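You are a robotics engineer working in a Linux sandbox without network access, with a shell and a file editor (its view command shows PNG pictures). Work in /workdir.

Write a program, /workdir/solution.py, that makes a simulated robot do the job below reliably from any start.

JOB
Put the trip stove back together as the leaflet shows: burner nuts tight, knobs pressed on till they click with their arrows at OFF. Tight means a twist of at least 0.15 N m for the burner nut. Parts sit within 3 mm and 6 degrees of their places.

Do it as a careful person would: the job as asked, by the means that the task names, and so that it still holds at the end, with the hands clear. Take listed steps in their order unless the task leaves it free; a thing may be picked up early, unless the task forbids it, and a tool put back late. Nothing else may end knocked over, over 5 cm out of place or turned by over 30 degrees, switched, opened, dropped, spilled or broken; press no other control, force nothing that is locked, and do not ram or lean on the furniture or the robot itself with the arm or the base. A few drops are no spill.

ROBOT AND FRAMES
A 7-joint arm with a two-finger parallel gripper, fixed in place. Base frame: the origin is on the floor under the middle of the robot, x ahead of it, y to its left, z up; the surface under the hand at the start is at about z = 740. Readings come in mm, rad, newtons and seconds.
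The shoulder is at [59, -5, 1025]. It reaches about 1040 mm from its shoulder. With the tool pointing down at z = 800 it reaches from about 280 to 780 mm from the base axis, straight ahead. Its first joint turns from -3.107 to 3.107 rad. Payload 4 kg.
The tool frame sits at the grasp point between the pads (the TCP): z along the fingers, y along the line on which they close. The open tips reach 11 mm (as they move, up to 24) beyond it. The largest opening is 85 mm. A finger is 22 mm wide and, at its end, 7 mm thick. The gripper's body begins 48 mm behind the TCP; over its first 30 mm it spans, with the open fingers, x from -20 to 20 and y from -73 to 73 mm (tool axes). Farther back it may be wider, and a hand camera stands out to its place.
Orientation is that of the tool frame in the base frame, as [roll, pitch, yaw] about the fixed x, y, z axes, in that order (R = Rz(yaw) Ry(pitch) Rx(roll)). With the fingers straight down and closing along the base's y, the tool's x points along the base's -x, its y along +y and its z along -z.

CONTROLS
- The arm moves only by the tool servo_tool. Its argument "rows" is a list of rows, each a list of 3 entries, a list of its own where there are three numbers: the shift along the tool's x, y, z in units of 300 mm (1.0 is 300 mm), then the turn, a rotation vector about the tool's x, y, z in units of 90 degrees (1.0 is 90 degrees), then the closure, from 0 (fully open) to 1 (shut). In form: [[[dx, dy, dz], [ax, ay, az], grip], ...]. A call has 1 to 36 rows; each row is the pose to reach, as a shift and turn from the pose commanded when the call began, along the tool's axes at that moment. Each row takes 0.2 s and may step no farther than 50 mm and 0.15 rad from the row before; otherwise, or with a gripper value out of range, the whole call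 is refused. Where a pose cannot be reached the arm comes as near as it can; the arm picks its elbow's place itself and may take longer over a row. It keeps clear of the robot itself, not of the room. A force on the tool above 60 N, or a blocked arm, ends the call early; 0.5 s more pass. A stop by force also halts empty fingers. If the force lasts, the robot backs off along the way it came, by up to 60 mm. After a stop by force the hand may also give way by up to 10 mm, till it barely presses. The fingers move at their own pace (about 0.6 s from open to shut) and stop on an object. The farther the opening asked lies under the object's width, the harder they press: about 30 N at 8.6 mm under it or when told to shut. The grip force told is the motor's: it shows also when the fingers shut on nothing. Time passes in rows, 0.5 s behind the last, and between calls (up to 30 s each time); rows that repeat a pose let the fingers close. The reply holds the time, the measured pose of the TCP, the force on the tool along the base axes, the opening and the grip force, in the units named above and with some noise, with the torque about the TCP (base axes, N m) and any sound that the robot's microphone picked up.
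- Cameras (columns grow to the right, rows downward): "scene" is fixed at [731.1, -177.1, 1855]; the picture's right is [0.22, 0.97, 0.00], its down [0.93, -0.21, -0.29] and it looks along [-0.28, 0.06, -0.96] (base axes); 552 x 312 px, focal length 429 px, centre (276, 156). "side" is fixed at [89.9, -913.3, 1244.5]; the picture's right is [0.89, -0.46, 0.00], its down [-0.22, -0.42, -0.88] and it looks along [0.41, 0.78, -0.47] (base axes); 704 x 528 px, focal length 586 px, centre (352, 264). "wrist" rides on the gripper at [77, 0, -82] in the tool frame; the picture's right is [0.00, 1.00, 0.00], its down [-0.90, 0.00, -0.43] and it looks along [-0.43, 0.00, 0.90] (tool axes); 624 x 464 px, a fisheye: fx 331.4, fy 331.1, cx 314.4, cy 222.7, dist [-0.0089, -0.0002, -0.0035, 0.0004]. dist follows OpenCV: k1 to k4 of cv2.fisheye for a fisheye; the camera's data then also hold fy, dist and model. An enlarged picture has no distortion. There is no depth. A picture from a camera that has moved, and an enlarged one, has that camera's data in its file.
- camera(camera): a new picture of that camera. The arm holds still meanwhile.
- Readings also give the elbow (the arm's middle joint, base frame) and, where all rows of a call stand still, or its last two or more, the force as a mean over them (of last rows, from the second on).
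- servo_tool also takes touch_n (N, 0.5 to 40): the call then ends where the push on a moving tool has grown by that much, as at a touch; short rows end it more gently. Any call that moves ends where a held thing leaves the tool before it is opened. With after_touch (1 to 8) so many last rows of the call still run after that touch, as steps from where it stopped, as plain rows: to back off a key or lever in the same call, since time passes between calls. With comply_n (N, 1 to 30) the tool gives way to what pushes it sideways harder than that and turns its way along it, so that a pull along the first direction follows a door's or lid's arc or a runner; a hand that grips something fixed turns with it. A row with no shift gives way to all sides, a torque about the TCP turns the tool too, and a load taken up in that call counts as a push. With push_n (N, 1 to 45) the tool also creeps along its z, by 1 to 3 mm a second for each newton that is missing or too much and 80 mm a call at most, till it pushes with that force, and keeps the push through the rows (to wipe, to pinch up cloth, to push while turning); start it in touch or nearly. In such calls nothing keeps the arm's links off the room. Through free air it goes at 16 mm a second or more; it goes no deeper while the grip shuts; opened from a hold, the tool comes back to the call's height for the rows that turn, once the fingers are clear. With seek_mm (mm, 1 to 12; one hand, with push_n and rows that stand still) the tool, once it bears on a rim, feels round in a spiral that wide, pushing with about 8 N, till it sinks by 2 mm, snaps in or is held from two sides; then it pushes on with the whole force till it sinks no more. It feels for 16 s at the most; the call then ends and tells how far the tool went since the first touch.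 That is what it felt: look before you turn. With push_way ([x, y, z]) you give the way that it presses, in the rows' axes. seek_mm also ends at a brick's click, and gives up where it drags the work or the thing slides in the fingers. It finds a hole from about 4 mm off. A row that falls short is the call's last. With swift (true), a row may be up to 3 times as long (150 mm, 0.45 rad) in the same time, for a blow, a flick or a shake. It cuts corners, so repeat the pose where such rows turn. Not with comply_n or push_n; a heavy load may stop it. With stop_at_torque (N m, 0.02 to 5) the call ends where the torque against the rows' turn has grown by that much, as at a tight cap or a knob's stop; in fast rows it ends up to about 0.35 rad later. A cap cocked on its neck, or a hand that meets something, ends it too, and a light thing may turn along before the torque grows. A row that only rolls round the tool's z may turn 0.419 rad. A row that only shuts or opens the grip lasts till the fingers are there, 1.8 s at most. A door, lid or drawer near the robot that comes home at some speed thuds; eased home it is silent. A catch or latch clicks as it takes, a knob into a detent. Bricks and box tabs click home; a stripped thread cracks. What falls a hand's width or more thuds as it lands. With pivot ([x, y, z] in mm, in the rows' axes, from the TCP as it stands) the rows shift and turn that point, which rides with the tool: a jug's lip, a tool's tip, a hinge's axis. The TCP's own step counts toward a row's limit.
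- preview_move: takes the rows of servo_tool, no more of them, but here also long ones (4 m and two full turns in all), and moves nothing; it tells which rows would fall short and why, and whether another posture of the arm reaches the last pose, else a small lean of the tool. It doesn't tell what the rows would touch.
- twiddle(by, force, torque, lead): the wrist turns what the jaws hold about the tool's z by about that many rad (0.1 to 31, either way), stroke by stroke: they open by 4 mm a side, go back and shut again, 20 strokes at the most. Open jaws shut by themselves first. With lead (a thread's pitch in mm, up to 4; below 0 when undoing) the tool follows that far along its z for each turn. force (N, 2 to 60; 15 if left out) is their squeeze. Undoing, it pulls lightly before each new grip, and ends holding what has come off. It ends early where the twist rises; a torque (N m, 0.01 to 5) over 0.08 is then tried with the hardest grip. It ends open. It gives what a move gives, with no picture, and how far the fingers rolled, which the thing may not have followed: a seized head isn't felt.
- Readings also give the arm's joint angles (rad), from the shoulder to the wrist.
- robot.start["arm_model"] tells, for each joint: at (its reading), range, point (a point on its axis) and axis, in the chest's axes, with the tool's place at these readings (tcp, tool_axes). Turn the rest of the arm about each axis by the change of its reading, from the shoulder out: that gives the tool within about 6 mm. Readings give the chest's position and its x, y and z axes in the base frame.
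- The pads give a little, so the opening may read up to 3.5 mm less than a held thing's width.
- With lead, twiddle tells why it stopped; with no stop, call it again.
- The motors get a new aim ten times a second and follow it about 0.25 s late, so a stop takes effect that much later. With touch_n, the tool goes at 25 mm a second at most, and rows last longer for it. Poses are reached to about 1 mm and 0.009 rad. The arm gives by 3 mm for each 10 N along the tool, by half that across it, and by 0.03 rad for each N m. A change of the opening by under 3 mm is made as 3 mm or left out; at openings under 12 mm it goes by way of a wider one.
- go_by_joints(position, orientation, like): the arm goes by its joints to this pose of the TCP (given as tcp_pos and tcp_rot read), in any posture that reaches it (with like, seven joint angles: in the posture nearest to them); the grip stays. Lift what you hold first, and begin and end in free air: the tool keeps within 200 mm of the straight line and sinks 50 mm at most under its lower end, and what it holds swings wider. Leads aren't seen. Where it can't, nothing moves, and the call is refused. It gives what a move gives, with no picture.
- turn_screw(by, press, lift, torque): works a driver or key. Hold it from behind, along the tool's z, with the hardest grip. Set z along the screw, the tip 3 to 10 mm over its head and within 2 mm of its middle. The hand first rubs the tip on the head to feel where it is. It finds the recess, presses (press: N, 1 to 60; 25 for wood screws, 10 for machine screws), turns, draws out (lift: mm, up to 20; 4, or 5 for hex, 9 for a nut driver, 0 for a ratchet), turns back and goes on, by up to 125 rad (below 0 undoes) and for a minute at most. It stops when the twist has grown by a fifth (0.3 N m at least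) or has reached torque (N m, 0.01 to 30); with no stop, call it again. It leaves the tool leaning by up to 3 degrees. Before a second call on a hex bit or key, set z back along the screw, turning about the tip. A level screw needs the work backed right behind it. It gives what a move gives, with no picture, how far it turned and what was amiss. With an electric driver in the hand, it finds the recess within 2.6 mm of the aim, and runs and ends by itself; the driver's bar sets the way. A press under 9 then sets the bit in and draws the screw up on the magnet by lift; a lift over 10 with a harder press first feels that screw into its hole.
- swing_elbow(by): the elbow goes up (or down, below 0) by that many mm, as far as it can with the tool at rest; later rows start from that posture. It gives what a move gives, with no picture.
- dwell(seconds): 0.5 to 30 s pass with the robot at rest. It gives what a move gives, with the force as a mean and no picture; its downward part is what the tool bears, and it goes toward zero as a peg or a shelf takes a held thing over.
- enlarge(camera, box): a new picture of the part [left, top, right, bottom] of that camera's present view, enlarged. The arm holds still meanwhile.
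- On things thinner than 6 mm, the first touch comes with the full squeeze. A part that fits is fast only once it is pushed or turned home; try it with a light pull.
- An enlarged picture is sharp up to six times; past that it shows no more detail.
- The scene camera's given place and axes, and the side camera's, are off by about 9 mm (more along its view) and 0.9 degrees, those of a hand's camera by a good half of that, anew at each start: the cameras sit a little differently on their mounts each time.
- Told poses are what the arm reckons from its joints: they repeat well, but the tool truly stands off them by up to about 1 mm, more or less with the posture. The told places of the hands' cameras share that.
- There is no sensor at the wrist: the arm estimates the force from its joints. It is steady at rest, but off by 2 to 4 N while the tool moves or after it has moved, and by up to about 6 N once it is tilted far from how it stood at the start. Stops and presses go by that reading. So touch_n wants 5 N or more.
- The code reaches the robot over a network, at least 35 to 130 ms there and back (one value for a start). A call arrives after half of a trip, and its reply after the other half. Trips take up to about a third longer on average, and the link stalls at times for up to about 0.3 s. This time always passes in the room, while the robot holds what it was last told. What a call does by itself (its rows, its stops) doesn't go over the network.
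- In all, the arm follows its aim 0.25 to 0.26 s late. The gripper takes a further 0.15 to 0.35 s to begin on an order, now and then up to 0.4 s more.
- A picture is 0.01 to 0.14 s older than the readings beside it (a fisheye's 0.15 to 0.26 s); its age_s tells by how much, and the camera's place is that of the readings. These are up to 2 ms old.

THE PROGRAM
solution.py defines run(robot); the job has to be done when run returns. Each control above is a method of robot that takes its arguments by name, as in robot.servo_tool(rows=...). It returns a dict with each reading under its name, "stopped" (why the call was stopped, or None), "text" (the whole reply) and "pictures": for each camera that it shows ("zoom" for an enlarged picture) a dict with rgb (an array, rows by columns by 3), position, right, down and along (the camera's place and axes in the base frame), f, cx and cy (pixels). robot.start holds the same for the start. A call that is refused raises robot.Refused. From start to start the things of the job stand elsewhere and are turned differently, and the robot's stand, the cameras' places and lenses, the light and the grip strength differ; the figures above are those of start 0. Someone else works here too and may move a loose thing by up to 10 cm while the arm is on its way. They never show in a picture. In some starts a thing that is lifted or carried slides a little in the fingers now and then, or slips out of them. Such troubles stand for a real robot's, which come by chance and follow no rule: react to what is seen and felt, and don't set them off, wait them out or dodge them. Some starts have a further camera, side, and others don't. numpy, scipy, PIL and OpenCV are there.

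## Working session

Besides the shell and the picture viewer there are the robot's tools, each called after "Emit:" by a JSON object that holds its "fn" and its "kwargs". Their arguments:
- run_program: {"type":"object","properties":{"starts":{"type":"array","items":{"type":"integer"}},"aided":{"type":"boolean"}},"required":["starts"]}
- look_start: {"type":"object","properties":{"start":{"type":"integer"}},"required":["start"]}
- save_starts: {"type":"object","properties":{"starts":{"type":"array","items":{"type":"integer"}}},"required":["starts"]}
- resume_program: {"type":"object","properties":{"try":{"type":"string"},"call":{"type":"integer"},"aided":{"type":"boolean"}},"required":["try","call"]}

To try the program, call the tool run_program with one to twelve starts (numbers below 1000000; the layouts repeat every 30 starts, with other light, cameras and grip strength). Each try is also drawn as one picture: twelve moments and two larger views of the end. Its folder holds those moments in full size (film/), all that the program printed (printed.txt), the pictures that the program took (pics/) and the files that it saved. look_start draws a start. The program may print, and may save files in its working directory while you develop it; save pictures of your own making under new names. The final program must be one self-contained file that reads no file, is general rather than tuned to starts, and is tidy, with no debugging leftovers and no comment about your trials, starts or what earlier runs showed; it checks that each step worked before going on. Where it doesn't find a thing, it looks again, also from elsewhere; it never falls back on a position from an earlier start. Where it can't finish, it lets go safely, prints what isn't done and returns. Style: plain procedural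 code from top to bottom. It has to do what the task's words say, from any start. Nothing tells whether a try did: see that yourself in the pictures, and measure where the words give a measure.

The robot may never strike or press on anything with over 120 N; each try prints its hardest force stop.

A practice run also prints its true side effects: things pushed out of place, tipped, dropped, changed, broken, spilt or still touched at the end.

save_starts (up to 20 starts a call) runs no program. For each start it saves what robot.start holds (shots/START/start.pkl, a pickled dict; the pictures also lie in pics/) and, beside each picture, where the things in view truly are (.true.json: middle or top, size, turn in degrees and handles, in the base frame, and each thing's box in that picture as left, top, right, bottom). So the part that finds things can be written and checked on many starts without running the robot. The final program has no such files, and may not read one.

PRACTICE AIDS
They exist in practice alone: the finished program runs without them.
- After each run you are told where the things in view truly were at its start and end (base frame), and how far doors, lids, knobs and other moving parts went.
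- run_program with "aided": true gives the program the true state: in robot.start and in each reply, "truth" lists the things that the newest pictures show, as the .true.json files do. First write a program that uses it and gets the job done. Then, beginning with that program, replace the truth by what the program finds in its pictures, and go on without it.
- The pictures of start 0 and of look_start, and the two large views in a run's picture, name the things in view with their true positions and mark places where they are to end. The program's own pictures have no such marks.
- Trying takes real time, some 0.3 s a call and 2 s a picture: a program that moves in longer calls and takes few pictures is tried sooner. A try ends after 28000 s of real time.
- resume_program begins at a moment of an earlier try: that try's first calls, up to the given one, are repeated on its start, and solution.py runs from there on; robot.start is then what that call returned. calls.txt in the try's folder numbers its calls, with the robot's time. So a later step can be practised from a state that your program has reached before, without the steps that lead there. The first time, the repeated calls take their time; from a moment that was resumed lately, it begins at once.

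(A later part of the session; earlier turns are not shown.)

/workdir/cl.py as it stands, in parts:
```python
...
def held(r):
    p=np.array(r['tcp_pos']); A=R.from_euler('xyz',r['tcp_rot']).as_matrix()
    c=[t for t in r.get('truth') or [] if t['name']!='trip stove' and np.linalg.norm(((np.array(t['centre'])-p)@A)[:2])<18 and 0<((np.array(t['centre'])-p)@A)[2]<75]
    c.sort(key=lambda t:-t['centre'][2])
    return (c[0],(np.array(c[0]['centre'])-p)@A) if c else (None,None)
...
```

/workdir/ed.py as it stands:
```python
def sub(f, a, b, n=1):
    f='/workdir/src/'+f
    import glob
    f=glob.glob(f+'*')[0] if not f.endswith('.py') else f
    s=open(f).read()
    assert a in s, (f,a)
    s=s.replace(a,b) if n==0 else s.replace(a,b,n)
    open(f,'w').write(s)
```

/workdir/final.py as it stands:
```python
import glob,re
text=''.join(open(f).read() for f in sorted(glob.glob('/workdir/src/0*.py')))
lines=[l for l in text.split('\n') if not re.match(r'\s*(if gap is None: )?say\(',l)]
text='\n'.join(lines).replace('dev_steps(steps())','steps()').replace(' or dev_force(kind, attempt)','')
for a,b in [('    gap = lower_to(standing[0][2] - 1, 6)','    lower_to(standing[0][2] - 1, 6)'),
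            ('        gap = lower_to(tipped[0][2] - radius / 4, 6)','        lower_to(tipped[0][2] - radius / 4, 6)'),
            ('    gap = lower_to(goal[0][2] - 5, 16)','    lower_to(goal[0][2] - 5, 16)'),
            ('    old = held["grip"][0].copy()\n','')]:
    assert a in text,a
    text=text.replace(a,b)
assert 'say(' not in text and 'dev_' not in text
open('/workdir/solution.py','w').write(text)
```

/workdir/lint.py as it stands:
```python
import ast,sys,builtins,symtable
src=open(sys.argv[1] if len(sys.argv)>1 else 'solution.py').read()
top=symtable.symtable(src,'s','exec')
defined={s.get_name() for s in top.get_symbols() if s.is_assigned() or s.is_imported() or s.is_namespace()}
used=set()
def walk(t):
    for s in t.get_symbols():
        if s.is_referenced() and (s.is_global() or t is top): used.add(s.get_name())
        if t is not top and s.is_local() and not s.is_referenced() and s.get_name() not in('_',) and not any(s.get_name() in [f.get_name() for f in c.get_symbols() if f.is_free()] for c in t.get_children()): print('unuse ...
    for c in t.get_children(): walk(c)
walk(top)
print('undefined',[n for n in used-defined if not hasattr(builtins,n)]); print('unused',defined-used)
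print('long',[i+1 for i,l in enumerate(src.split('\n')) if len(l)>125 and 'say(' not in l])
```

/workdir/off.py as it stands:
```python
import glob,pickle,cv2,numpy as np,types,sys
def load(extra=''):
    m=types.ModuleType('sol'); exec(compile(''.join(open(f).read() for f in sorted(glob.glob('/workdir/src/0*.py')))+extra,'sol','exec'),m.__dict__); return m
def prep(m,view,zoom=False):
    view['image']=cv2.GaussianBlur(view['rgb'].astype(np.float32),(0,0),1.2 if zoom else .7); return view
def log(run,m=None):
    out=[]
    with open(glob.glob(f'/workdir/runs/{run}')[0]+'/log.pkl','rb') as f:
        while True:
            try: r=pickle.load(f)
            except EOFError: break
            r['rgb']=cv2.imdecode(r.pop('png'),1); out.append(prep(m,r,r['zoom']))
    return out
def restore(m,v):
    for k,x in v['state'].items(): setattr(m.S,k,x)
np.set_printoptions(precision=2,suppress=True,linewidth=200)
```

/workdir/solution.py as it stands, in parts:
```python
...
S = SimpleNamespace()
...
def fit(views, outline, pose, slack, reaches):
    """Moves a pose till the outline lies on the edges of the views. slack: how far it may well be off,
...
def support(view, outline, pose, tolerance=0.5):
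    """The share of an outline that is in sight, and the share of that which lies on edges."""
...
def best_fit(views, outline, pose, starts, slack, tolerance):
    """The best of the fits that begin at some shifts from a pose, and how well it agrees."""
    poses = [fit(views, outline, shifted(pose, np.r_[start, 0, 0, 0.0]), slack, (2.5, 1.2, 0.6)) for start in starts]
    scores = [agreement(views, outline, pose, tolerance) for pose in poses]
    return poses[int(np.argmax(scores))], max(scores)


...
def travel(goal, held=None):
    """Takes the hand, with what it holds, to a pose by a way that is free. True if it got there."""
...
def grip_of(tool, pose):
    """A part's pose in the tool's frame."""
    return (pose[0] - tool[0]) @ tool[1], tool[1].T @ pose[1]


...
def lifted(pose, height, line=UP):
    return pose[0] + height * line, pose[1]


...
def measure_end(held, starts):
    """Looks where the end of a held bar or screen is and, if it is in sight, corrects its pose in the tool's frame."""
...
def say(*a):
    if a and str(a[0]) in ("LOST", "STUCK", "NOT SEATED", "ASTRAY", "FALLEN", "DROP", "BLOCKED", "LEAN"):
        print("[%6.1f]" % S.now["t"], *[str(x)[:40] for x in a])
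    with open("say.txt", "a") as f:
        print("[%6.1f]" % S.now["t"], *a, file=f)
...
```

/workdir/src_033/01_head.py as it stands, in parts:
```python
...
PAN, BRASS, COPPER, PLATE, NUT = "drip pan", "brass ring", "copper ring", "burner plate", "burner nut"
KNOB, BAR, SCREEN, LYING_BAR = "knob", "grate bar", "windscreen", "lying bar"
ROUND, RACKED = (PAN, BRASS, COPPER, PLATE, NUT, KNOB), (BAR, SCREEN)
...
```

```bash
cd /workdir; for r in runs/036_*; do echo == $r; grep -E "INJECT|end |stood gap|insert |there (wind|grate)" $r/say.txt | sed -E 's/ +/ /g; s/windscreen/W/; s/grate bar/B/' | cut -c1-100 | grep -v "^\[.*there B False" | awk '/INJECT/{printf "\n"} {sub(/^\[ ?[0-9.]+\] /,""); printf "%s | ", $0}'; echo; done | sed -E 's/\[[-0-9. ]*, [-0-9. ]*, [-0-9. ]*\]//g' | cut -c1-520
```

```text
== runs/036_start1002

INJECT 3 | end B [-1.08 -0.24 -0. ] 1.00 | stood gap 5.0 [ 2.93 0. 64.8 ] [-2.46 0. 66. ] 9.5 | end B [-0.2 -0.47 0. ] 1.00 | insert B (0, 0) gap 0.1 [0.91 0.66]  9.5  | 
INJECT -3 | end B [ 3.69 -0.33 -0. ] 1.00 | stood gap 4.9 [-2.98 0. 64.7 ] [ 1.01 0. 65.5 ] 9.5 | end B [-0.12 -0.04 0. ] 1.00 | insert B (0, 0) gap -0.3 [ 0.13 -0.08]  9.5  | 
INJECT 4 | end W [-2.16 0.11 0. ] 1.00 | stood gap 5.3 [ 2.29 -0. 84.88] [-15.08 -0. 86.34] 3.2 | end W [-0.31 0.04 0. ] 1.00 | stood gap 5.3 [-15.08 -0. 86.34] [-1.89 -0. 85.6 ] 3.2 | end W [ 0.44 -0.08 0. ] 1.00 | insert W (0, 0) gap -0.2 [0.42 1. ]  3.2  | there W False [ 0.19 -5.15 0. ] 0.90 | 
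INJECT -4 | end W [5.98 0.01 0. ] 1.00 | stood gap 5.0 [-4.73 0. 85.21] [-7.14 0. 86.5 ] 3.2 | end W [-0.14 -0.18 0. ] 1.00 | stood gap 5.0 [-7.14 0. 86.5 ] [-1.88 0. 86.2 ] 3.2 | end W [-0.59 -0.06 0. ] 1.00 | insert W (0, 0) gap -0.3 [0.33 0.59]  3.2  | there W False [ 0.19 -1.83 0. ] 0.89 | 
INJECT 0 | end W [1.96 0.28 0. ] 1.00 | stood gap 5.2 [ 5.77 -0. 82.98] [-3.83 -0. 85.2 ] 2.8 | end W [-0.1 -0.19 0. ] 1.00 | stood gap 5.2 [-3.83 -0. 85.2 ] [ 6.06 -0. 83.86] 2.8 | end W [-0.64 -0.2 -0. ] 1.00 | insert W (0, 0) gap -0.2 [0.04 0.4 ]  2.8  | there W False [ 0.23 -4.56 0. ] 0.92 | 
INJECT 7 | end W [-7.47 -0.23 -0. ] 1.00 | stood gap 6.8 [-7.12 0. 79.4 ] [-36.18 0. 76.57] 2.8 | end W [-7.33 0.03 0. ] 0.67 | stood gap 6.8 [-36.18 0. 76.57] [-17.65 0. 79.31] 2.8 | end W [ 0. -0.17 -0. ] 0.00 | insert W (0, 0) gap -0.2 [0.33 0.64]  2.8  | there W False [1.7 5.29 0. ] 0.89 | 
== runs/036_start1007

INJECT 3 | end B [-3.16 -0.61 0. ] 1.00 | stood gap 5.1 [ 3.28 0. 65.11] [-2.78 0. 65.11] 9.5 | end B [-0.02 -0.31 0. ] 1.00 | insert B (0, 0) gap 0.1 [-0.09 0.32]  9.5  | 
INJECT -3 | end B [ 2.9 -0.42 -0. ] 1.00 | stood gap 4.7 [-3.22 0. 65.21] [ 2.89 0. 64.71] 9.5 | end B [ 0.35 -0.7 0. ] 1.00 | insert B (0, 0) gap -0.1 [ 0.18 -0.05]  9.5  | 
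INJECT 4 | end W [-2.64 -0.23 -0. ] 1.00 | stood gap 5.1 [ 2.58 -0. 85.09] [-13.99 -0. 85.41] 2.7 | end W [-0.02 -0.43 0. ] 1.00 | stood gap 5.1 [-13.99 -0. 85.41] [ 0.4 -0. 84.61] 2.7 | end W [ 0.21 -0.66 -0. ] 1.00 | insert W (0, 0) gap 0.2 [ 0.28 -0.18]  2.7  | there W False [-0.08 -0.34 0. ] 0.75 | 
INJECT -4 | end W [ 4.78 -0.69 -0. ] 1.00 | stood gap 4.6 [-4.16 0. 84.92] [-6.19 0. 84.93] 2.7 | end W [ 0.07 -0.55 -0. ] 1.00 | stood gap 4.6 [-6.19 0. 84.93] [ 0.9 0. 85.11] 2.7 | end W [-0.99 -0.19 0. ] 1.00 | insert W (0, 0) gap 0.0 [0.58 0.35]  2.7  | there W False [ 0.03 -1.81 0. ] 0.89 | 
INJECT 0 | end W [ 1.3 -0.04 0. ] 1.00 | stood gap 4.6 [-1.17 -0. 84.89] [-9.95 -0. 84.81] 2.7 | end W [-0.42 -0.14 0. ] 1.00 | stood gap 4.6 [-9.95 -0. 84.81] [ 0. -0. 84.91] 2.7 | end W [-0.11 -0.57 0. ] 1.00 | insert W (0, 0) gap 0.2 [ 0.67 -0.37]  2.7  | there W False [ 0.79 -4.83 0. ] 0.86 | 
INJECT 7 | end W [-3.59 -0.25 0. ] 1.00 | stood gap 3.5 [17.63 -0. 81.61] [-3.75 -0. 84.46] 2.7 | end W [-2.64 -0.1 0. ] 1.00 | stood gap 3.5 [-3.75 -0. 84.46] [ 9.45 -0. 81.46] 2.7 | end W [-0.16 -0.34 -0. ] 1.00 | insert W (0, 0) gap 0.6 [0.5 0.21]  2.7  | there W False [0.02 4.5 0. ] 0.87 | 
== runs/036_start1043

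INJECT 3 | end B [-2.63 0.37 -0. ] 1.00 | stood gap 4.9 [ 2.84 0. 65.26] [-1.91 0. 64.36] 9.7 | end B [-0.04 0.18 -0. ] 1.00 | insert B (0, 0) gap -0.2 [-0. 0.23]  9.7  | 
INJECT -3 | end B [ 4.85 0.75 -0. ] 1.00 | stood gap 4.7 [-2.89 -0. 65.76] [ 6.35 -0. 64.66] 9.7 | end B [ 0.06 0.23 -0. ] 1.00 | insert B (0, 0) gap -0.0 [0.16 0.4 ]  9.7  | 
INJECT 4 | end W [-3.59 0.25 0. ] 1.00 | stood gap 5.2 [ 4.2 0. 84.95] [-14.46 0. 84.05] 2.7 | end W [-5.65 0.38 0. ] 0.62 | stood gap 5.2 [-14.46 0. 84.05] [ 1.23 0. 83.86] 2.7 | end W [-0. 0.51 -0. ] 0.00 | insert W (0, 0) gap -0.1 [-0.07 1.11]  2.7  | there W False [0.34 1.28 0. ] 0.91 | 
INJECT -4 | end W [ 4.21 0.61 -0. ] 1.00 | stood gap 4.9 [-3.15 0. 84.38] [-6.23 0. 84.26] 2.7 | end W [-4. 0.53 0. ] 0.62 | stood gap 4.9 [-6.23 0. 84.26] [ 1.06 0. 83.86] 2.7 | end W [ 0. 0.5 -0. ] 0.00 | insert W (0, 0) gap -0.1 [-0.79 0.16]  2.7  | there W False [ 0.52 -0.3 0. ] 0.91 | 
INJECT 0 | end W [ 0.74 0.36 -0. ] 1.00 | stood gap 5.3 [ 4.75 0. 83.16] [-5.39 0. 83.72] 2.7 | end W [-0.37 0.52 0. ] 1.00 | stood gap 5.3 [-5.39 0. 83.72] [ 5.35 0. 82.46] 2.7 | end W [-0.22 0.45 -0. ] 1.00 | insert W (0, 0) gap 0.2 [0.32 0.57]  2.7  | there W False [0.92 0.68 0. ] 0.87 | 
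INJECT 7 | end W [-5.79 0.5 0. ] 1.00 | stood gap 7.7 [-11.48 -0. 77.78] [-34.06 -0. 74.44] 2.7 | end W [0. 0. 0.] 0.00 | stood gap 7.7 [-34.06 -0. 74.44] [-16.92 -0. 78.32] 2.7 | end W [0. 0. 0.] 0.00 | insert W (0, 0) gap -0.0 [0.5 0.98]  2.7  | there W False [0.54 0.61 0. ] 0.94 | 
== runs/036_start12

INJECT 3 | end B [-2.68 0.09 0. ] 1.00 | stood gap 5.0 [ 2.96 0. 64.92] [-3.66 0. 65.32] 10.1 | end B [ 0.47 -0.16 0. ] 0.95 | insert B (0, 0) gap -0.0 [0.82 0.56]  9.4  | 
INJECT -3 | end B [ 1.29 -0.28 0. ] 1.00 | stood gap 4.9 [-2.36 0. 63.92] [ 0.99 0. 64.02] 9.4 | end B [ 1.27 -0.15 0. ] 1.00 | insert B (0, 0) gap -0.0 [0.56 0.18]  9.4  | 
INJECT 4 | end W [-2.26 -0.14 0. ] 1.00 | stood gap 4.8 [ 2.13 -0. 84.49] [-15.11 -0. 84.89] 2.8 | end W [-0.25 -0.3 -0. ] 1.00 | stood gap 4.8 [-15.11 -0. 84.89] [-1.22 -0. 84.31] 2.8 | end W [ 0.03 -0.21 0. ] 1.00 | insert W (0, 0) gap 0.0 [0.23 0.26]  2.8  | there W False [ 0.09 -0.36 0. ] 0.91 | 
INJECT -4 | end W [ 3.25 -0.17 -0. ] 1.00 | stood gap 5.0 [-3.85 -0. 85.54] [-9.66 -0. 85.79] 3.1 | end W [-0.43 -0.09 0. ] 1.00 | stood gap 5.0 [-9.66 -0. 85.79] [-1.4 -0. 85.72] 3.1 | end W [ 0.22 -0.5 -0. ] 1.00 | insert W (0, 0) gap 0.1 [-0.03 0.09]  3.1  | there W False [0.14 5.12 0. ] 0.88 | 
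INJECT 0 | end W [ 1.89 0.04 -0. ] 1.00 | stood gap 4.8 [ 5.81 -0. 83.49] [-3.48 -0. 84.06] 2.8 | end W [-0.65 0.12 0. ] 0.90 | stood gap 4.8 [-3.48 -0. 84.06] [ 5.73 -0. 83.05] 2.8 | end W [ 0.26 0.15 -0. ] 1.00 | insert W (0, 0) gap -0.1 [0.62 0.07]  2.8  | there W False [-1.02 3.69 0. ] 0.54 | 
INJECT 7 | end W [-8.08 -0.03 0. ] 1.00 | stood gap 7.1 [-8.28 0. 79.15] [-35.55 0. 75.8 ] 2.8 | end W [-1.03 -0.21 -0. ] 1.00 | stood gap 7.1 [-35.55 0. 75.8 ] [-17.56 0. 78.7 ] 2.8 | end W [ 0.33 -0.16 0. ] 1.00 | insert W (0, 0) gap 0.0 [0.67 0.07]  2.8  | there W False [0.33 5.13 0. ] 0.91 | 
== runs/036_start13

INJECT 3 | end B [-2.3 0.4 0. ] 1.00 | stood gap 7.2 [ 3.35 -0. 64.68] [-3.6 -0. 65.08] 9.7 | end B [-0.11 0.38 -0. ] 0.90 | insert B (0, 0) gap -0.0 [ 0.32 -0.26]  9.7 stopped in row 6: th | 
INJECT -3 | end B [1.63 0.13 0. ] 1.00 | stood gap 4.9 [-2.59 0. 64.78] [ 0.52 0. 64.98] 9.7 | end B [ 1.35 0.43 -0. ] 1.00 | insert B (0, 0) gap -0.0 [-0.26 -0.02]  9.7  | 
INJECT 4 | end W [-4.24 -0.05 -0. ] 1.00 | stood gap 4.6 [ 5.21 0. 84.77] [-18.34 0. 85.9 ] 3.2 | end W [-0.5 0.6 0. ] 1.00 | stood gap 4.6 [-18.34 0. 85.9 ] [-2.42 0. 85.88] 2.8 | end W [-0.43 0.38 0. ] 1.00 | insert W (0, 0) gap -0.1 [-0.05 0.14]  2.8  | there W False [0.23 0.4 0. ] 0.87 | 
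INJECT -4 | end W [3.12 0.16 0. ] 1.00 | stood gap 5.2 [-3.1 -0. 84.6] [-9.64 -0. 86. ] 3.2 | end W [-0.06 0.55 0. ] 1.00 | stood gap 5.2 [-9.64 -0. 86. ] [-1.37 -0. 85.68] 3.2 | end W [ 0.38 0.44 -0. ] 1.00 | insert W (0, 0) gap -0.0 [ 1.23 -0.13]  3.2  | there W False [-0.26 0.41 0. ] 0.99 | 
INJECT 0 | end W [ 1.51 0.46 -0. ] 1.00 | stood gap 4.8 [-0.51 -0. 84.75] [-11.78 -0. 85.53] 2.8 | end W [ 0.04 0.41 -0. ] 1.00 | stood gap 4.8 [-11.78 -0. 85.53] [-1.4 -0. 85.49] 2.8 | end W [-0.08 0.69 -0. ] 1.00 | insert W (0, 0) gap -0.1 [0.88 0.68]  2.8  | there W False [-0.3 -4.76 0. ] 0.92 | 
INJECT 7 | end W [-7.52 0.49 -0. ] 0.86 | stood gap 7.6 [ 8.43 0. 84.16] [-21.15 0. 84.65] 2.8 | end W [-0.97 0.71 -0. ] 1.00 | stood gap 7.6 [-21.15 0. 84.65] [-2.3 0. 84.38] 2.8 | end W [-0.24 0.47 -0. ] 1.00 | insert W (0, 0) gap -0.2 [-0.14 -0.12]  2.8  | there W False [-0.11 4.91 0. ] 0.92 | 
== runs/036_start6

INJECT 3 | there B True [-0.02 7.2 -1.15] 0.83 | 
INJECT -3 | end B [3.72 0.34 0. ] 1.00 | stood gap 11.7 [-3.63 -0. 64.96] [ 3.17 -0. 64.42] 9.6 | end B [ 0.01 0.54 -0. ] 1.00 | insert B (0, 0) gap 0.1 [0.1 0.19]  9.6  | 
INJECT 4 | end B [-3.73 0.35 0. ] 1.00 | stood gap 5.2 [ 4.17 -0. 65.02] [-3.55 -0. 65.32] 9.6 | end B [ 0.35 0.87 -0. ] 1.00 | insert B (0, 0) gap -0.2 [0.46 0.09]  9.6  | 
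INJECT -4 | end W [ 3.44 0.82 -0. ] 1.00 | stood gap 5.0 [-2.63 0. 84.61] [-8.76 0. 85.4 ] 3.2 | end W [0.04 0.46 0. ] 1.00 | stood gap 5.0 [-8.76 0. 85.4 ] [-0.41 0. 85.12] 2.8 | end W [-0.29 0.9 0. ] 1.00 | insert W (0, 0) gap -0.3 [0.09 0.4 ]  3.2  | there W False [ 0.25 -4.85 0. ] 0.93 | 
INJECT 0 | end W [ 0.36 0.77 -0. ] 1.00 | stood gap 5.0 [ 0.12 0. 85.14] [-12.19 0. 85.1 ] 3.2 | end W [-0.04 0.28 -0. ] 1.00 | stood gap 5.0 [-12.19 0. 85.1 ] [ 0.01 0. 84.92] 3.2 | end W [ 0.28 0.55 -0. ] 1.00 | insert W (0, 0) gap -0.0 [0.8 0.25]  3.2  | there W False [ 0.24 -1.4 0. ] 0.90 | 
INJECT 7 | end W [-7.07 0.64 0. ] 1.00 | stood gap 5.0 [ 7.03 0. 84.24] [-18.95 0. 84.3 ] 2.8 | end W [-0.26 0.24 -0. ] 1.00 | stood gap 5.0 [-18.95 0. 84.3 ] [-0.31 0. 83.72] 2.8 | end W [-0.21 0.52 -0. ] 1.00 | insert W (0, 0) gap 0.1 [ 0.71 -0.1 ]  2.8  | there W False [ 0.5 -2.74 0. ] 0.99 | 
INJECT 3 | end W [-2.93 0.51 0. ] 1.00 | stood gap 4.8 [ 2.75 -0. 84.61] [-15.3 -0. 84.92] 2.8 | end W [-0.11 0.72 -0. ] 1.00 | stood gap 4.8 [-15.3 -0. 84.92] [-0.2 -0. 84.32] 2.8 | end W [-0.04 0.61 0. ] 1.00 | insert W (0, 0) gap -0.0 [-0.05 0.23]  2.8  | there W False [-0.42 5.6 0. ] 0.92 | 
```

```bash
cd /workdir; grep -E "LEAN|pinched" runs/036_start13/say.txt | cut -c1-120; for r in runs/03[1-6]_*; do [ -f $r/say.txt ] && grep -h "LEAN" $r/say.txt | awk '{l=$0; sub(/^\[ *[0-9.]+\] /,"",l); split(l,a," "); printf "%s%s", (a[2]=="0"?" | ":" "), a[3]}' && echo " $r"; done
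```

```text
[ 391.7] LEAN 0 4.8 [-3.14, -0.002, -0.039]
[ 402.7] pinched 6.0 [  0.02  -0.71 117.68] [0.3, -0.4, -0.4]
[ 406.2] LEAN 1 4.5 [-3.136, 0.002, -0.038]
[ 413.1] pinched 6.0 [  0.01  -0.51 117.98] [1.1, -0.6, -0.7]
[ 416.5] LEAN 2 -3.5 [-3.138, 0.002, -0.038]
[ 427.6] pinched 6.0 [  0.12  -0.71 117.98] [-0.8, 0.5, 1.3]
[ 431.0] LEAN 3 4.5 [-3.136, 0.002, -0.038]
[ 440.3] pinched 6.0 [  0.1   -0.31 117.58] [1.0, -0.8, -0.3]
[ 443.6] LEAN 4 -4.0 [-3.138, 0.002, -0.038]
[ 450.4] pinched 6.0 [  0.09   0.09 117.78] [1.6, 0.7, -0.3]
[ 453.8] LEAN 5 5.8 [-3.136, 0.002, -0.037]
[ 462.7] pinched 6.0 [  0.42  -0.69 118.18] [-0.1, -0.9, -0.4]
[ 466.0] LEAN 6 -3.2 [-3.137, 0.002, -0.038]
[ 480.4] pinched 6.0 [  0.31  -0.6  117.88] [1.2, -0.2, -0.9]
[ 483.7] LEAN 7 5.8 [-3.135, 0.002, -0.037]
[ 488.9] LEAN 0 -4.2 [3.142, 0.004, -1.613]
[ 499.3] pinched 6.0 [ -0.28   0.42 118.18] [1.5, -1.1, 0.2]
[ 502.6] LEAN 1 5.2 [-3.14, 0.003, -1.613]
[ 512.0] pinched 6.0 [ -0.08   0.33 117.78] [0.3, 1.2, 0.1]
[ 515.4] LEAN 2 2.8 [3.138, 0.006, -1.611]
[ 529.8] pinched 6.0 [  0.24  -0.16 118.38] [-0.2, -0.9, 2.7]
[ 533.2] LEAN 3 0.2 [3.138, 0.005, -1.611]
[ 535.4] LEAN 0 0.5 [3.136, 0.005, -1.611]
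[ 539.0] LEAN 0 0.2 [-3.14, 0.002, -0.037]
 | 5.0 -0.2 | -3.5 3.0 3.5 4.5 5.5 4.0 -1.0 | 2.2 | 0.2 runs/031_start62
 | 4.5 1.0 | 1.2 | 1.8 | -5.0 -4.2 1.5 runs/031_start63
 | 4.8 3.2 4.2 4.2 -1.5 | -3.8 -1.5 | -3.5 4.8 0.8 | 1.0 runs/031_start64
 | 4.5 4.8 4.8 5.8 5.0 5.0 -1.2 | -3.5 0.5 | 5.0 0.8 | 0.5 runs/031_start66
 | 4.2 2.2 | -0.2 | 3.0 5.2 0.2 | -3.5 -3.2 -1.0 runs/031_start75
 | 3.8 5.0 -4.0 4.0 3.5 -2.0 | -4.5 -2.8 -1.8 | -3.8 -3.5 0.0 | -5.5 -3.5 0.0 runs/031_start84
 | 5.5 1.2 | -1.5 | 0.2 | 0.0 runs/035_start1043
 | 5.0 -0.8 | -4.5 0.0 | -3.0 -0.2 | -5.8 1.0 runs/036_start1002
 | 4.0 -4.2 5.0 3.8 -0.8 | -4.5 2.2 | -2.0 | -0.2 runs/036_start1007
 | 0.5 | 1.2 | 1.2 | 0.5 runs/036_start1043
 | 4.8 -4.8 -0.2 | 5.2 3.8 -2.0 | 5.2 -3.0 5.5 0.2 | 0.0 runs/036_start12
 | 4.8 4.5 -3.5 4.5 -4.0 5.8 -3.2 5.8 | -4.2 5.2 2.8 0.2 | 0.5 | 0.2 runs/036_start13
 | 6.0 4.0 -3.8 5.2 -0.8 | -2.5 0.8 | -0.8 | -4.5 0.0 runs/036_start6
```

```bash
cd /workdir; cat > e43.py <<'E'
from ed import sub
sub('08_', '''    fits = [best_fit([view], end, known, [(x, 0, 0)], (2, 1, 0, 0, 0, 0), 0.4) for x in starts]
    pose, score = max(((pose, score * (support(view, end, pose)[0] > 0.9)) for pose, score in fits), key=lambda f: f[1])
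    say("end", kind, grip_of(known, pose)[0], "%.2f" % score)
    if score > 0.7:
        held["grip"][0][0] = grip_of(view["tool"], pose)[0][0]
''','''    poses = [fit([view], end, lifted(known, x, known[1][:, 0]), (2, 1, 0, 0, 0, 0), (2.5, 1.2, 0.6)) for x in starts]
    scores = [np.prod(support(view, end, pose, 0.4)) for pose in poses]
    say("end", kind, grip_of(known, poses[np.argmax(scores)])[0], "%.2f" % max(scores))
    if max(scores) > 0.7:
        held["grip"][0][0] = grip_of(view["tool"], poses[np.argmax(scores)])[0][0]
''')
sub('08_','''    for attempt in range(8):
        if not travel(lifted(pinch, 50)):''','''    for tries_left in range(15, -1, -1):
        if not travel(lifted(pinch, 50)):''')
sub('08_','say("LEAN", attempt,','say("LEAN", 15 - tries_left,')
sub('08_','if attempt < 7 and settle','if tries_left and settle')
E
python3 e43.py; cat > x57.py <<'E'
import off,numpy as np,glob
m=off.load('\ndef say(*a): OUT.append(a)\nOUT=[]\n')
for r in sorted(glob.glob('runs/036_*'))+['runs/035_start1043']:
    L=[v for v in off.log(r[5:],m) if v['tag']=='measure_end']
    old=[l.split('] ',1)[1].strip() for l in open(r+'/say.txt') if '] end ' in l]
    said=[l for l in open(r+'/say.txt')]; wide=[('stood gap' in said[i+1]) for i,l in enumerate(said) if '] end ' in l]
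    for v,o,w in zip(L,old,wide):
        off.restore(m,v); m.tool_pose=lambda:v['tool']; m.look=lambda *a:v
        h=m.S.held; g=h['grip'][0].copy(); m.measure_end(h,(0,-4,4,-8,8) if w else (0,))
        d=h['grip'][0][0]-g[0]; so=float(o.split()[-1]); do=float(o.split('[')[1].split()[0])*(so>.7)
        if abs(abs(d)-abs(do))>.35: print(r,v['t'],o,m.OUT[-1],d)
    print(r,len(L))
E
python3 x57.py; python3 final.py; python3 lint.py | tail -3; awk 'length>120' solution.py | wc -l; grep -n -A45 "^def measure_end" solution.py
```

```text
runs/036_start1002 16
runs/036_start1007 16
runs/036_start1043 16
runs/036_start12 16
runs/036_start13 16
runs/036_start6 16
runs/035_start1043 1184.2 end windscreen [ 0.97  0.74 -0.  ] 1.00 ('end', 'windscreen', array([ 0.97,  0.74, -0.  ]), '0.67') 0.0
runs/035_start1043 9
0
1253:def measure_end(held, starts):
1254-    """Looks where the end of a held bar or screen is and, if it is in sight, corrects its pose in the tool's frame."""
1255-    kind, known = held["kind"], held_pose(held)
1256-    outline, forward = OUTLINES[kind], np.sign(held["grip"][1][0, 0])
1257-    end = outline[outline[:, 0] * forward > KINDS[kind]["half"][0] - 18]
1258-    view = look(top_of(kind, known) + forward * KINDS[kind]["half"][0] * known[1][:, 0], 25)
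1259-    poses = [fit([view], end, lifted(known, x, known[1][:, 0]), (2, 1, 0, 0, 0, 0), (2.5, 1.2, 0.6)) for x in starts]
1260-    scores = [np.prod(support(view, end, pose, 0.4)) for pose in poses]
1261-    if max(scores) > 0.7:
1262-        held["grip"][0][0] = grip_of(view["tool"], poses[np.argmax(scores)])[0][0]
1263-
1264-
1265-def grip_anew(held):
1266-    """Stands a bar or a screen on the bare top between the burners and takes it again, which levels it
1267-    and takes out a slide. A screen is first taken ahead of its middle, where the camera sees its end."""
1268-    kind, heading = held["kind"], back_heading()
1269-    spot = on_stove(0, -15), about_z(heading if held["grip"][1][0, 0] > 0 else heading + np.pi)
1270-    goal = carrying(spot, held["grip"])
1271-    if not travel(lifted(goal, depth_of(kind) + 14), held):
1272-        return
1273-    lower_to(goal[0][2] - 5, 16)
1274-    if not in_hand(kind):
1275-        return
1276-    move([*S.aim[0][:2], tool_pose()[0][2] - 0.5])
1277-    for ahead in (12, 0) if kind == SCREEN else (0,):
1278-        stood = np.array([*held_pose(held)[0][:2], spot[0][2]]), about_z(heading)
1279-        pick = lifted(holding(kind, stood, -held["pitch"]), ahead, stood[1][:, 0])
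1280-        jaws(KINDS[kind]["width"] + 6)
1281-        move([*pick[0][:2], S.aim[0][2]], step=6)
1282-        lower_to(pick[0][2], 7)
1283-        jaws(0)
1284-        pause()
1285-            held["grip"][0][::2] = grip_of(tool_pose(), stood)[0][::2]
1286-        measure_end(held, (0, -4, 4, -8, 8))
1287-
1288-
1289-def insert(held):
1290-    """Lowers a held part on to its place. Gives how far over its seat it has come to rest, or None if it
1291-    does not go in or has left the hand."""
1292-    kind, racked, placed = held["kind"], held["kind"] in RACKED, held["placed"]
1293-    entry = KINDS[kind]["entry"]
1294-    for attempt, offset in enumerate([(0, 0), (0, 0), (1.4, 0), (-1.4, 0), (0, 1.6), (0, -1.6), (0, 0)]):
1295-        if racked and (attempt or held["fallen"] or kind == SCREEN and S.now["grip_width"] > 4.5):
1296-            grip_anew(held)
1297-        aim = on_stove(*(placed[0] + placed[1] @ [*offset, 0])), S.stove[1] @ placed[1]
1298-        arrived = in_hand(kind) and travel(lifted(carrying(aim, held["grip"]), entry + depth_of(kind) + 8), held)Traceback (most recent call last):
  File "/workdir/lint.py", line 3, in <module>
    top=symtable.symtable(src,'s','exec')
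    top = _symtable.symtable(code, filename, compile_type)
  File "s", line 1285
    held["grip"][0][::2] = grip_of(tool_pose(), stood)[0][::2]
IndentationError: unexpected indent
```

```bash
cd /workdir; cat > e44.py <<'E'
from ed import sub
sub('08_','''        old = held["grip"][0].copy()
''','')
sub('08_','say("stood gap %.1f" % gap, old, held','say("stood gap %.1f" % gap, held')
E
python3 e44.py; cat final.py; python3 final.py; python3 lint.py | tail -3; awk 'length>120' solution.py | wc -l; diff sol_033.py solution.py
```

```text
import glob,re
text=''.join(open(f).read() for f in sorted(glob.glob('/workdir/src/0*.py')))
lines=[l for l in text.split('\n') if not re.match(r'\s*(if gap is None: )?say\(',l)]
text='\n'.join(lines).replace('dev_steps(steps())','steps()').replace(' or dev_force(kind, attempt)','')
for a,b in [('    gap = lower_to(standing[0][2] - 1, 6)','    lower_to(standing[0][2] - 1, 6)'),
            ('        gap = lower_to(tipped[0][2] - radius / 4, 6)','        lower_to(tipped[0][2] - radius / 4, 6)'),
            ('    gap = lower_to(goal[0][2] - 5, 16)','    lower_to(goal[0][2] - 5, 16)'),
            ('    old = held["grip"][0].copy()\n','')]:
    assert a in text,a
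    text=text.replace(a,b)
assert 'say(' not in text and 'dev_' not in text
open('/workdir/solution.py','w').write(text)
0
1254c1254
<     """Looks where the end of a held bar or screen is and corrects its pose in the tool's frame."""
---
>     """Looks where the end of a held bar or screen is and, if it is in sight, corrects its pose in the tool's frame."""
1259,1261c1259,1262
<     pose, score = best_fit([view], end, known, [(x, 0, 0) for x in starts], (2, 1, 0, 0, 0, 0), 0.4)
<     if score > 0.6:
<         held["grip"][0][0] = grip_of(view["tool"], pose)[0][0]
---
>     poses = [fit([view], end, lifted(known, x, known[1][:, 0]), (2, 1, 0, 0, 0, 0), (2.5, 1.2, 0.6)) for x in starts]
>     scores = [np.prod(support(view, end, pose, 0.4)) for pose in poses]
>     if max(scores) > 0.7:
>         held["grip"][0][0] = grip_of(view["tool"], poses[np.argmax(scores)])[0][0]
1266c1267
<     and takes out a slide."""
---
>     and takes out a slide. A screen is first taken ahead of its middle, where the camera sees its end."""
1276,1281c1277,1286
<     jaws(KINDS[kind]["width"] + 6)
<     lower_to(holding(kind, spot, -held["pitch"])[0][2], 7)
<     jaws(0)
<     pause()
<     held["grip"][0][2] += (held_pose(held)[0][2] - spot[0][2]) / np.cos(held["pitch"])
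<     measure_end(held, (0, -4, 4, -8, 8))
---
>     for ahead in (12, 0) if kind == SCREEN else (0,):
>         stood = np.array([*held_pose(held)[0][:2], spot[0][2]]), about_z(heading)
>         pick = lifted(holding(kind, stood, -held["pitch"]), ahead, stood[1][:, 0])
>         jaws(KINDS[kind]["width"] + 6)
>         move([*pick[0][:2], S.aim[0][2]], step=6)
>         lower_to(pick[0][2], 7)
>         jaws(0)
>         pause()
>             held["grip"][0][::2] = grip_of(tool_pose(), stood)[0][::2]
>         measure_end(held, (0, -4, 4, -8, 8))
1313c1318
<         if gap < {NUT: 7.5, BAR: 9, SCREEN: 15}.get(kind, 5):
---
>         if gap < {NUT: 7.5, BAR: 9}.get(kind, 5):
1399c1404
<     for attempt in range(8):
---
>     for tries_left in range(15, -1, -1):
1407c1412
<         if attempt < 7 and settle(*lifted(pinch, 22)) and lower_to(pinch[0][2], 7) < 4:
---
>         if tries_left and settle(*lifted(pinch, 22)) and lower_to(pinch[0][2], 7) < 4:Traceback (most recent call last):
  File "/workdir/final.py", line 9, in <module>
    assert a in text,a
           ^^^^^^^^^
AssertionError:     old = held["grip"][0].copy()

Traceback (most recent call last):
  File "/workdir/lint.py", line 3, in <module>
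    top=symtable.symtable(src,'s','exec')
  File "s", line 1285
    held["grip"][0][::2] = grip_of(tool_pose(), stood)[0][::2]
IndentationError: unexpected indent
```

```bash
cd /workdir; python3 - <<'E'
s=open('final.py').read()
s=s.replace(""",
            ('    old = held["grip"][0].copy()\\n','')]""","]")
open('final.py','w').write(s)
E
python3 final.py; python3 lint.py | tail -3; awk 'length>120' solution.py | wc -l; sed -n 1265,1287p solution.py; cp solution.py sol_037.py; cp -r src src_037
```

```text
undefined []
unused {'outline_of', 'run'}
long []
0
def grip_anew(held):
    """Stands a bar or a screen on the bare top between the burners and takes it again, which levels it
    and takes out a slide. A screen is first taken ahead of its middle, where the camera sees its end."""
    kind, heading = held["kind"], back_heading()
    spot = on_stove(0, -15), about_z(heading if held["grip"][1][0, 0] > 0 else heading + np.pi)
    goal = carrying(spot, held["grip"])
    if not travel(lifted(goal, depth_of(kind) + 14), held):
        return
    lower_to(goal[0][2] - 5, 16)
    if not in_hand(kind):
        return
    move([*S.aim[0][:2], tool_pose()[0][2] - 0.5])
    for ahead in (12, 0) if kind == SCREEN else (0,):
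        stood = np.array([*held_pose(held)[0][:2], spot[0][2]]), about_z(heading)
        pick = lifted(holding(kind, stood, -held["pitch"]), ahead, stood[1][:, 0])
        jaws(KINDS[kind]["width"] + 6)
        move([*pick[0][:2], S.aim[0][2]], step=6)
        lower_to(pick[0][2], 7)
        jaws(0)
        pause()
        held["grip"][0][::2] = grip_of(tool_pose(), stood)[0][::2]
        measure_end(held, (0, -4, 4, -8, 8))
```

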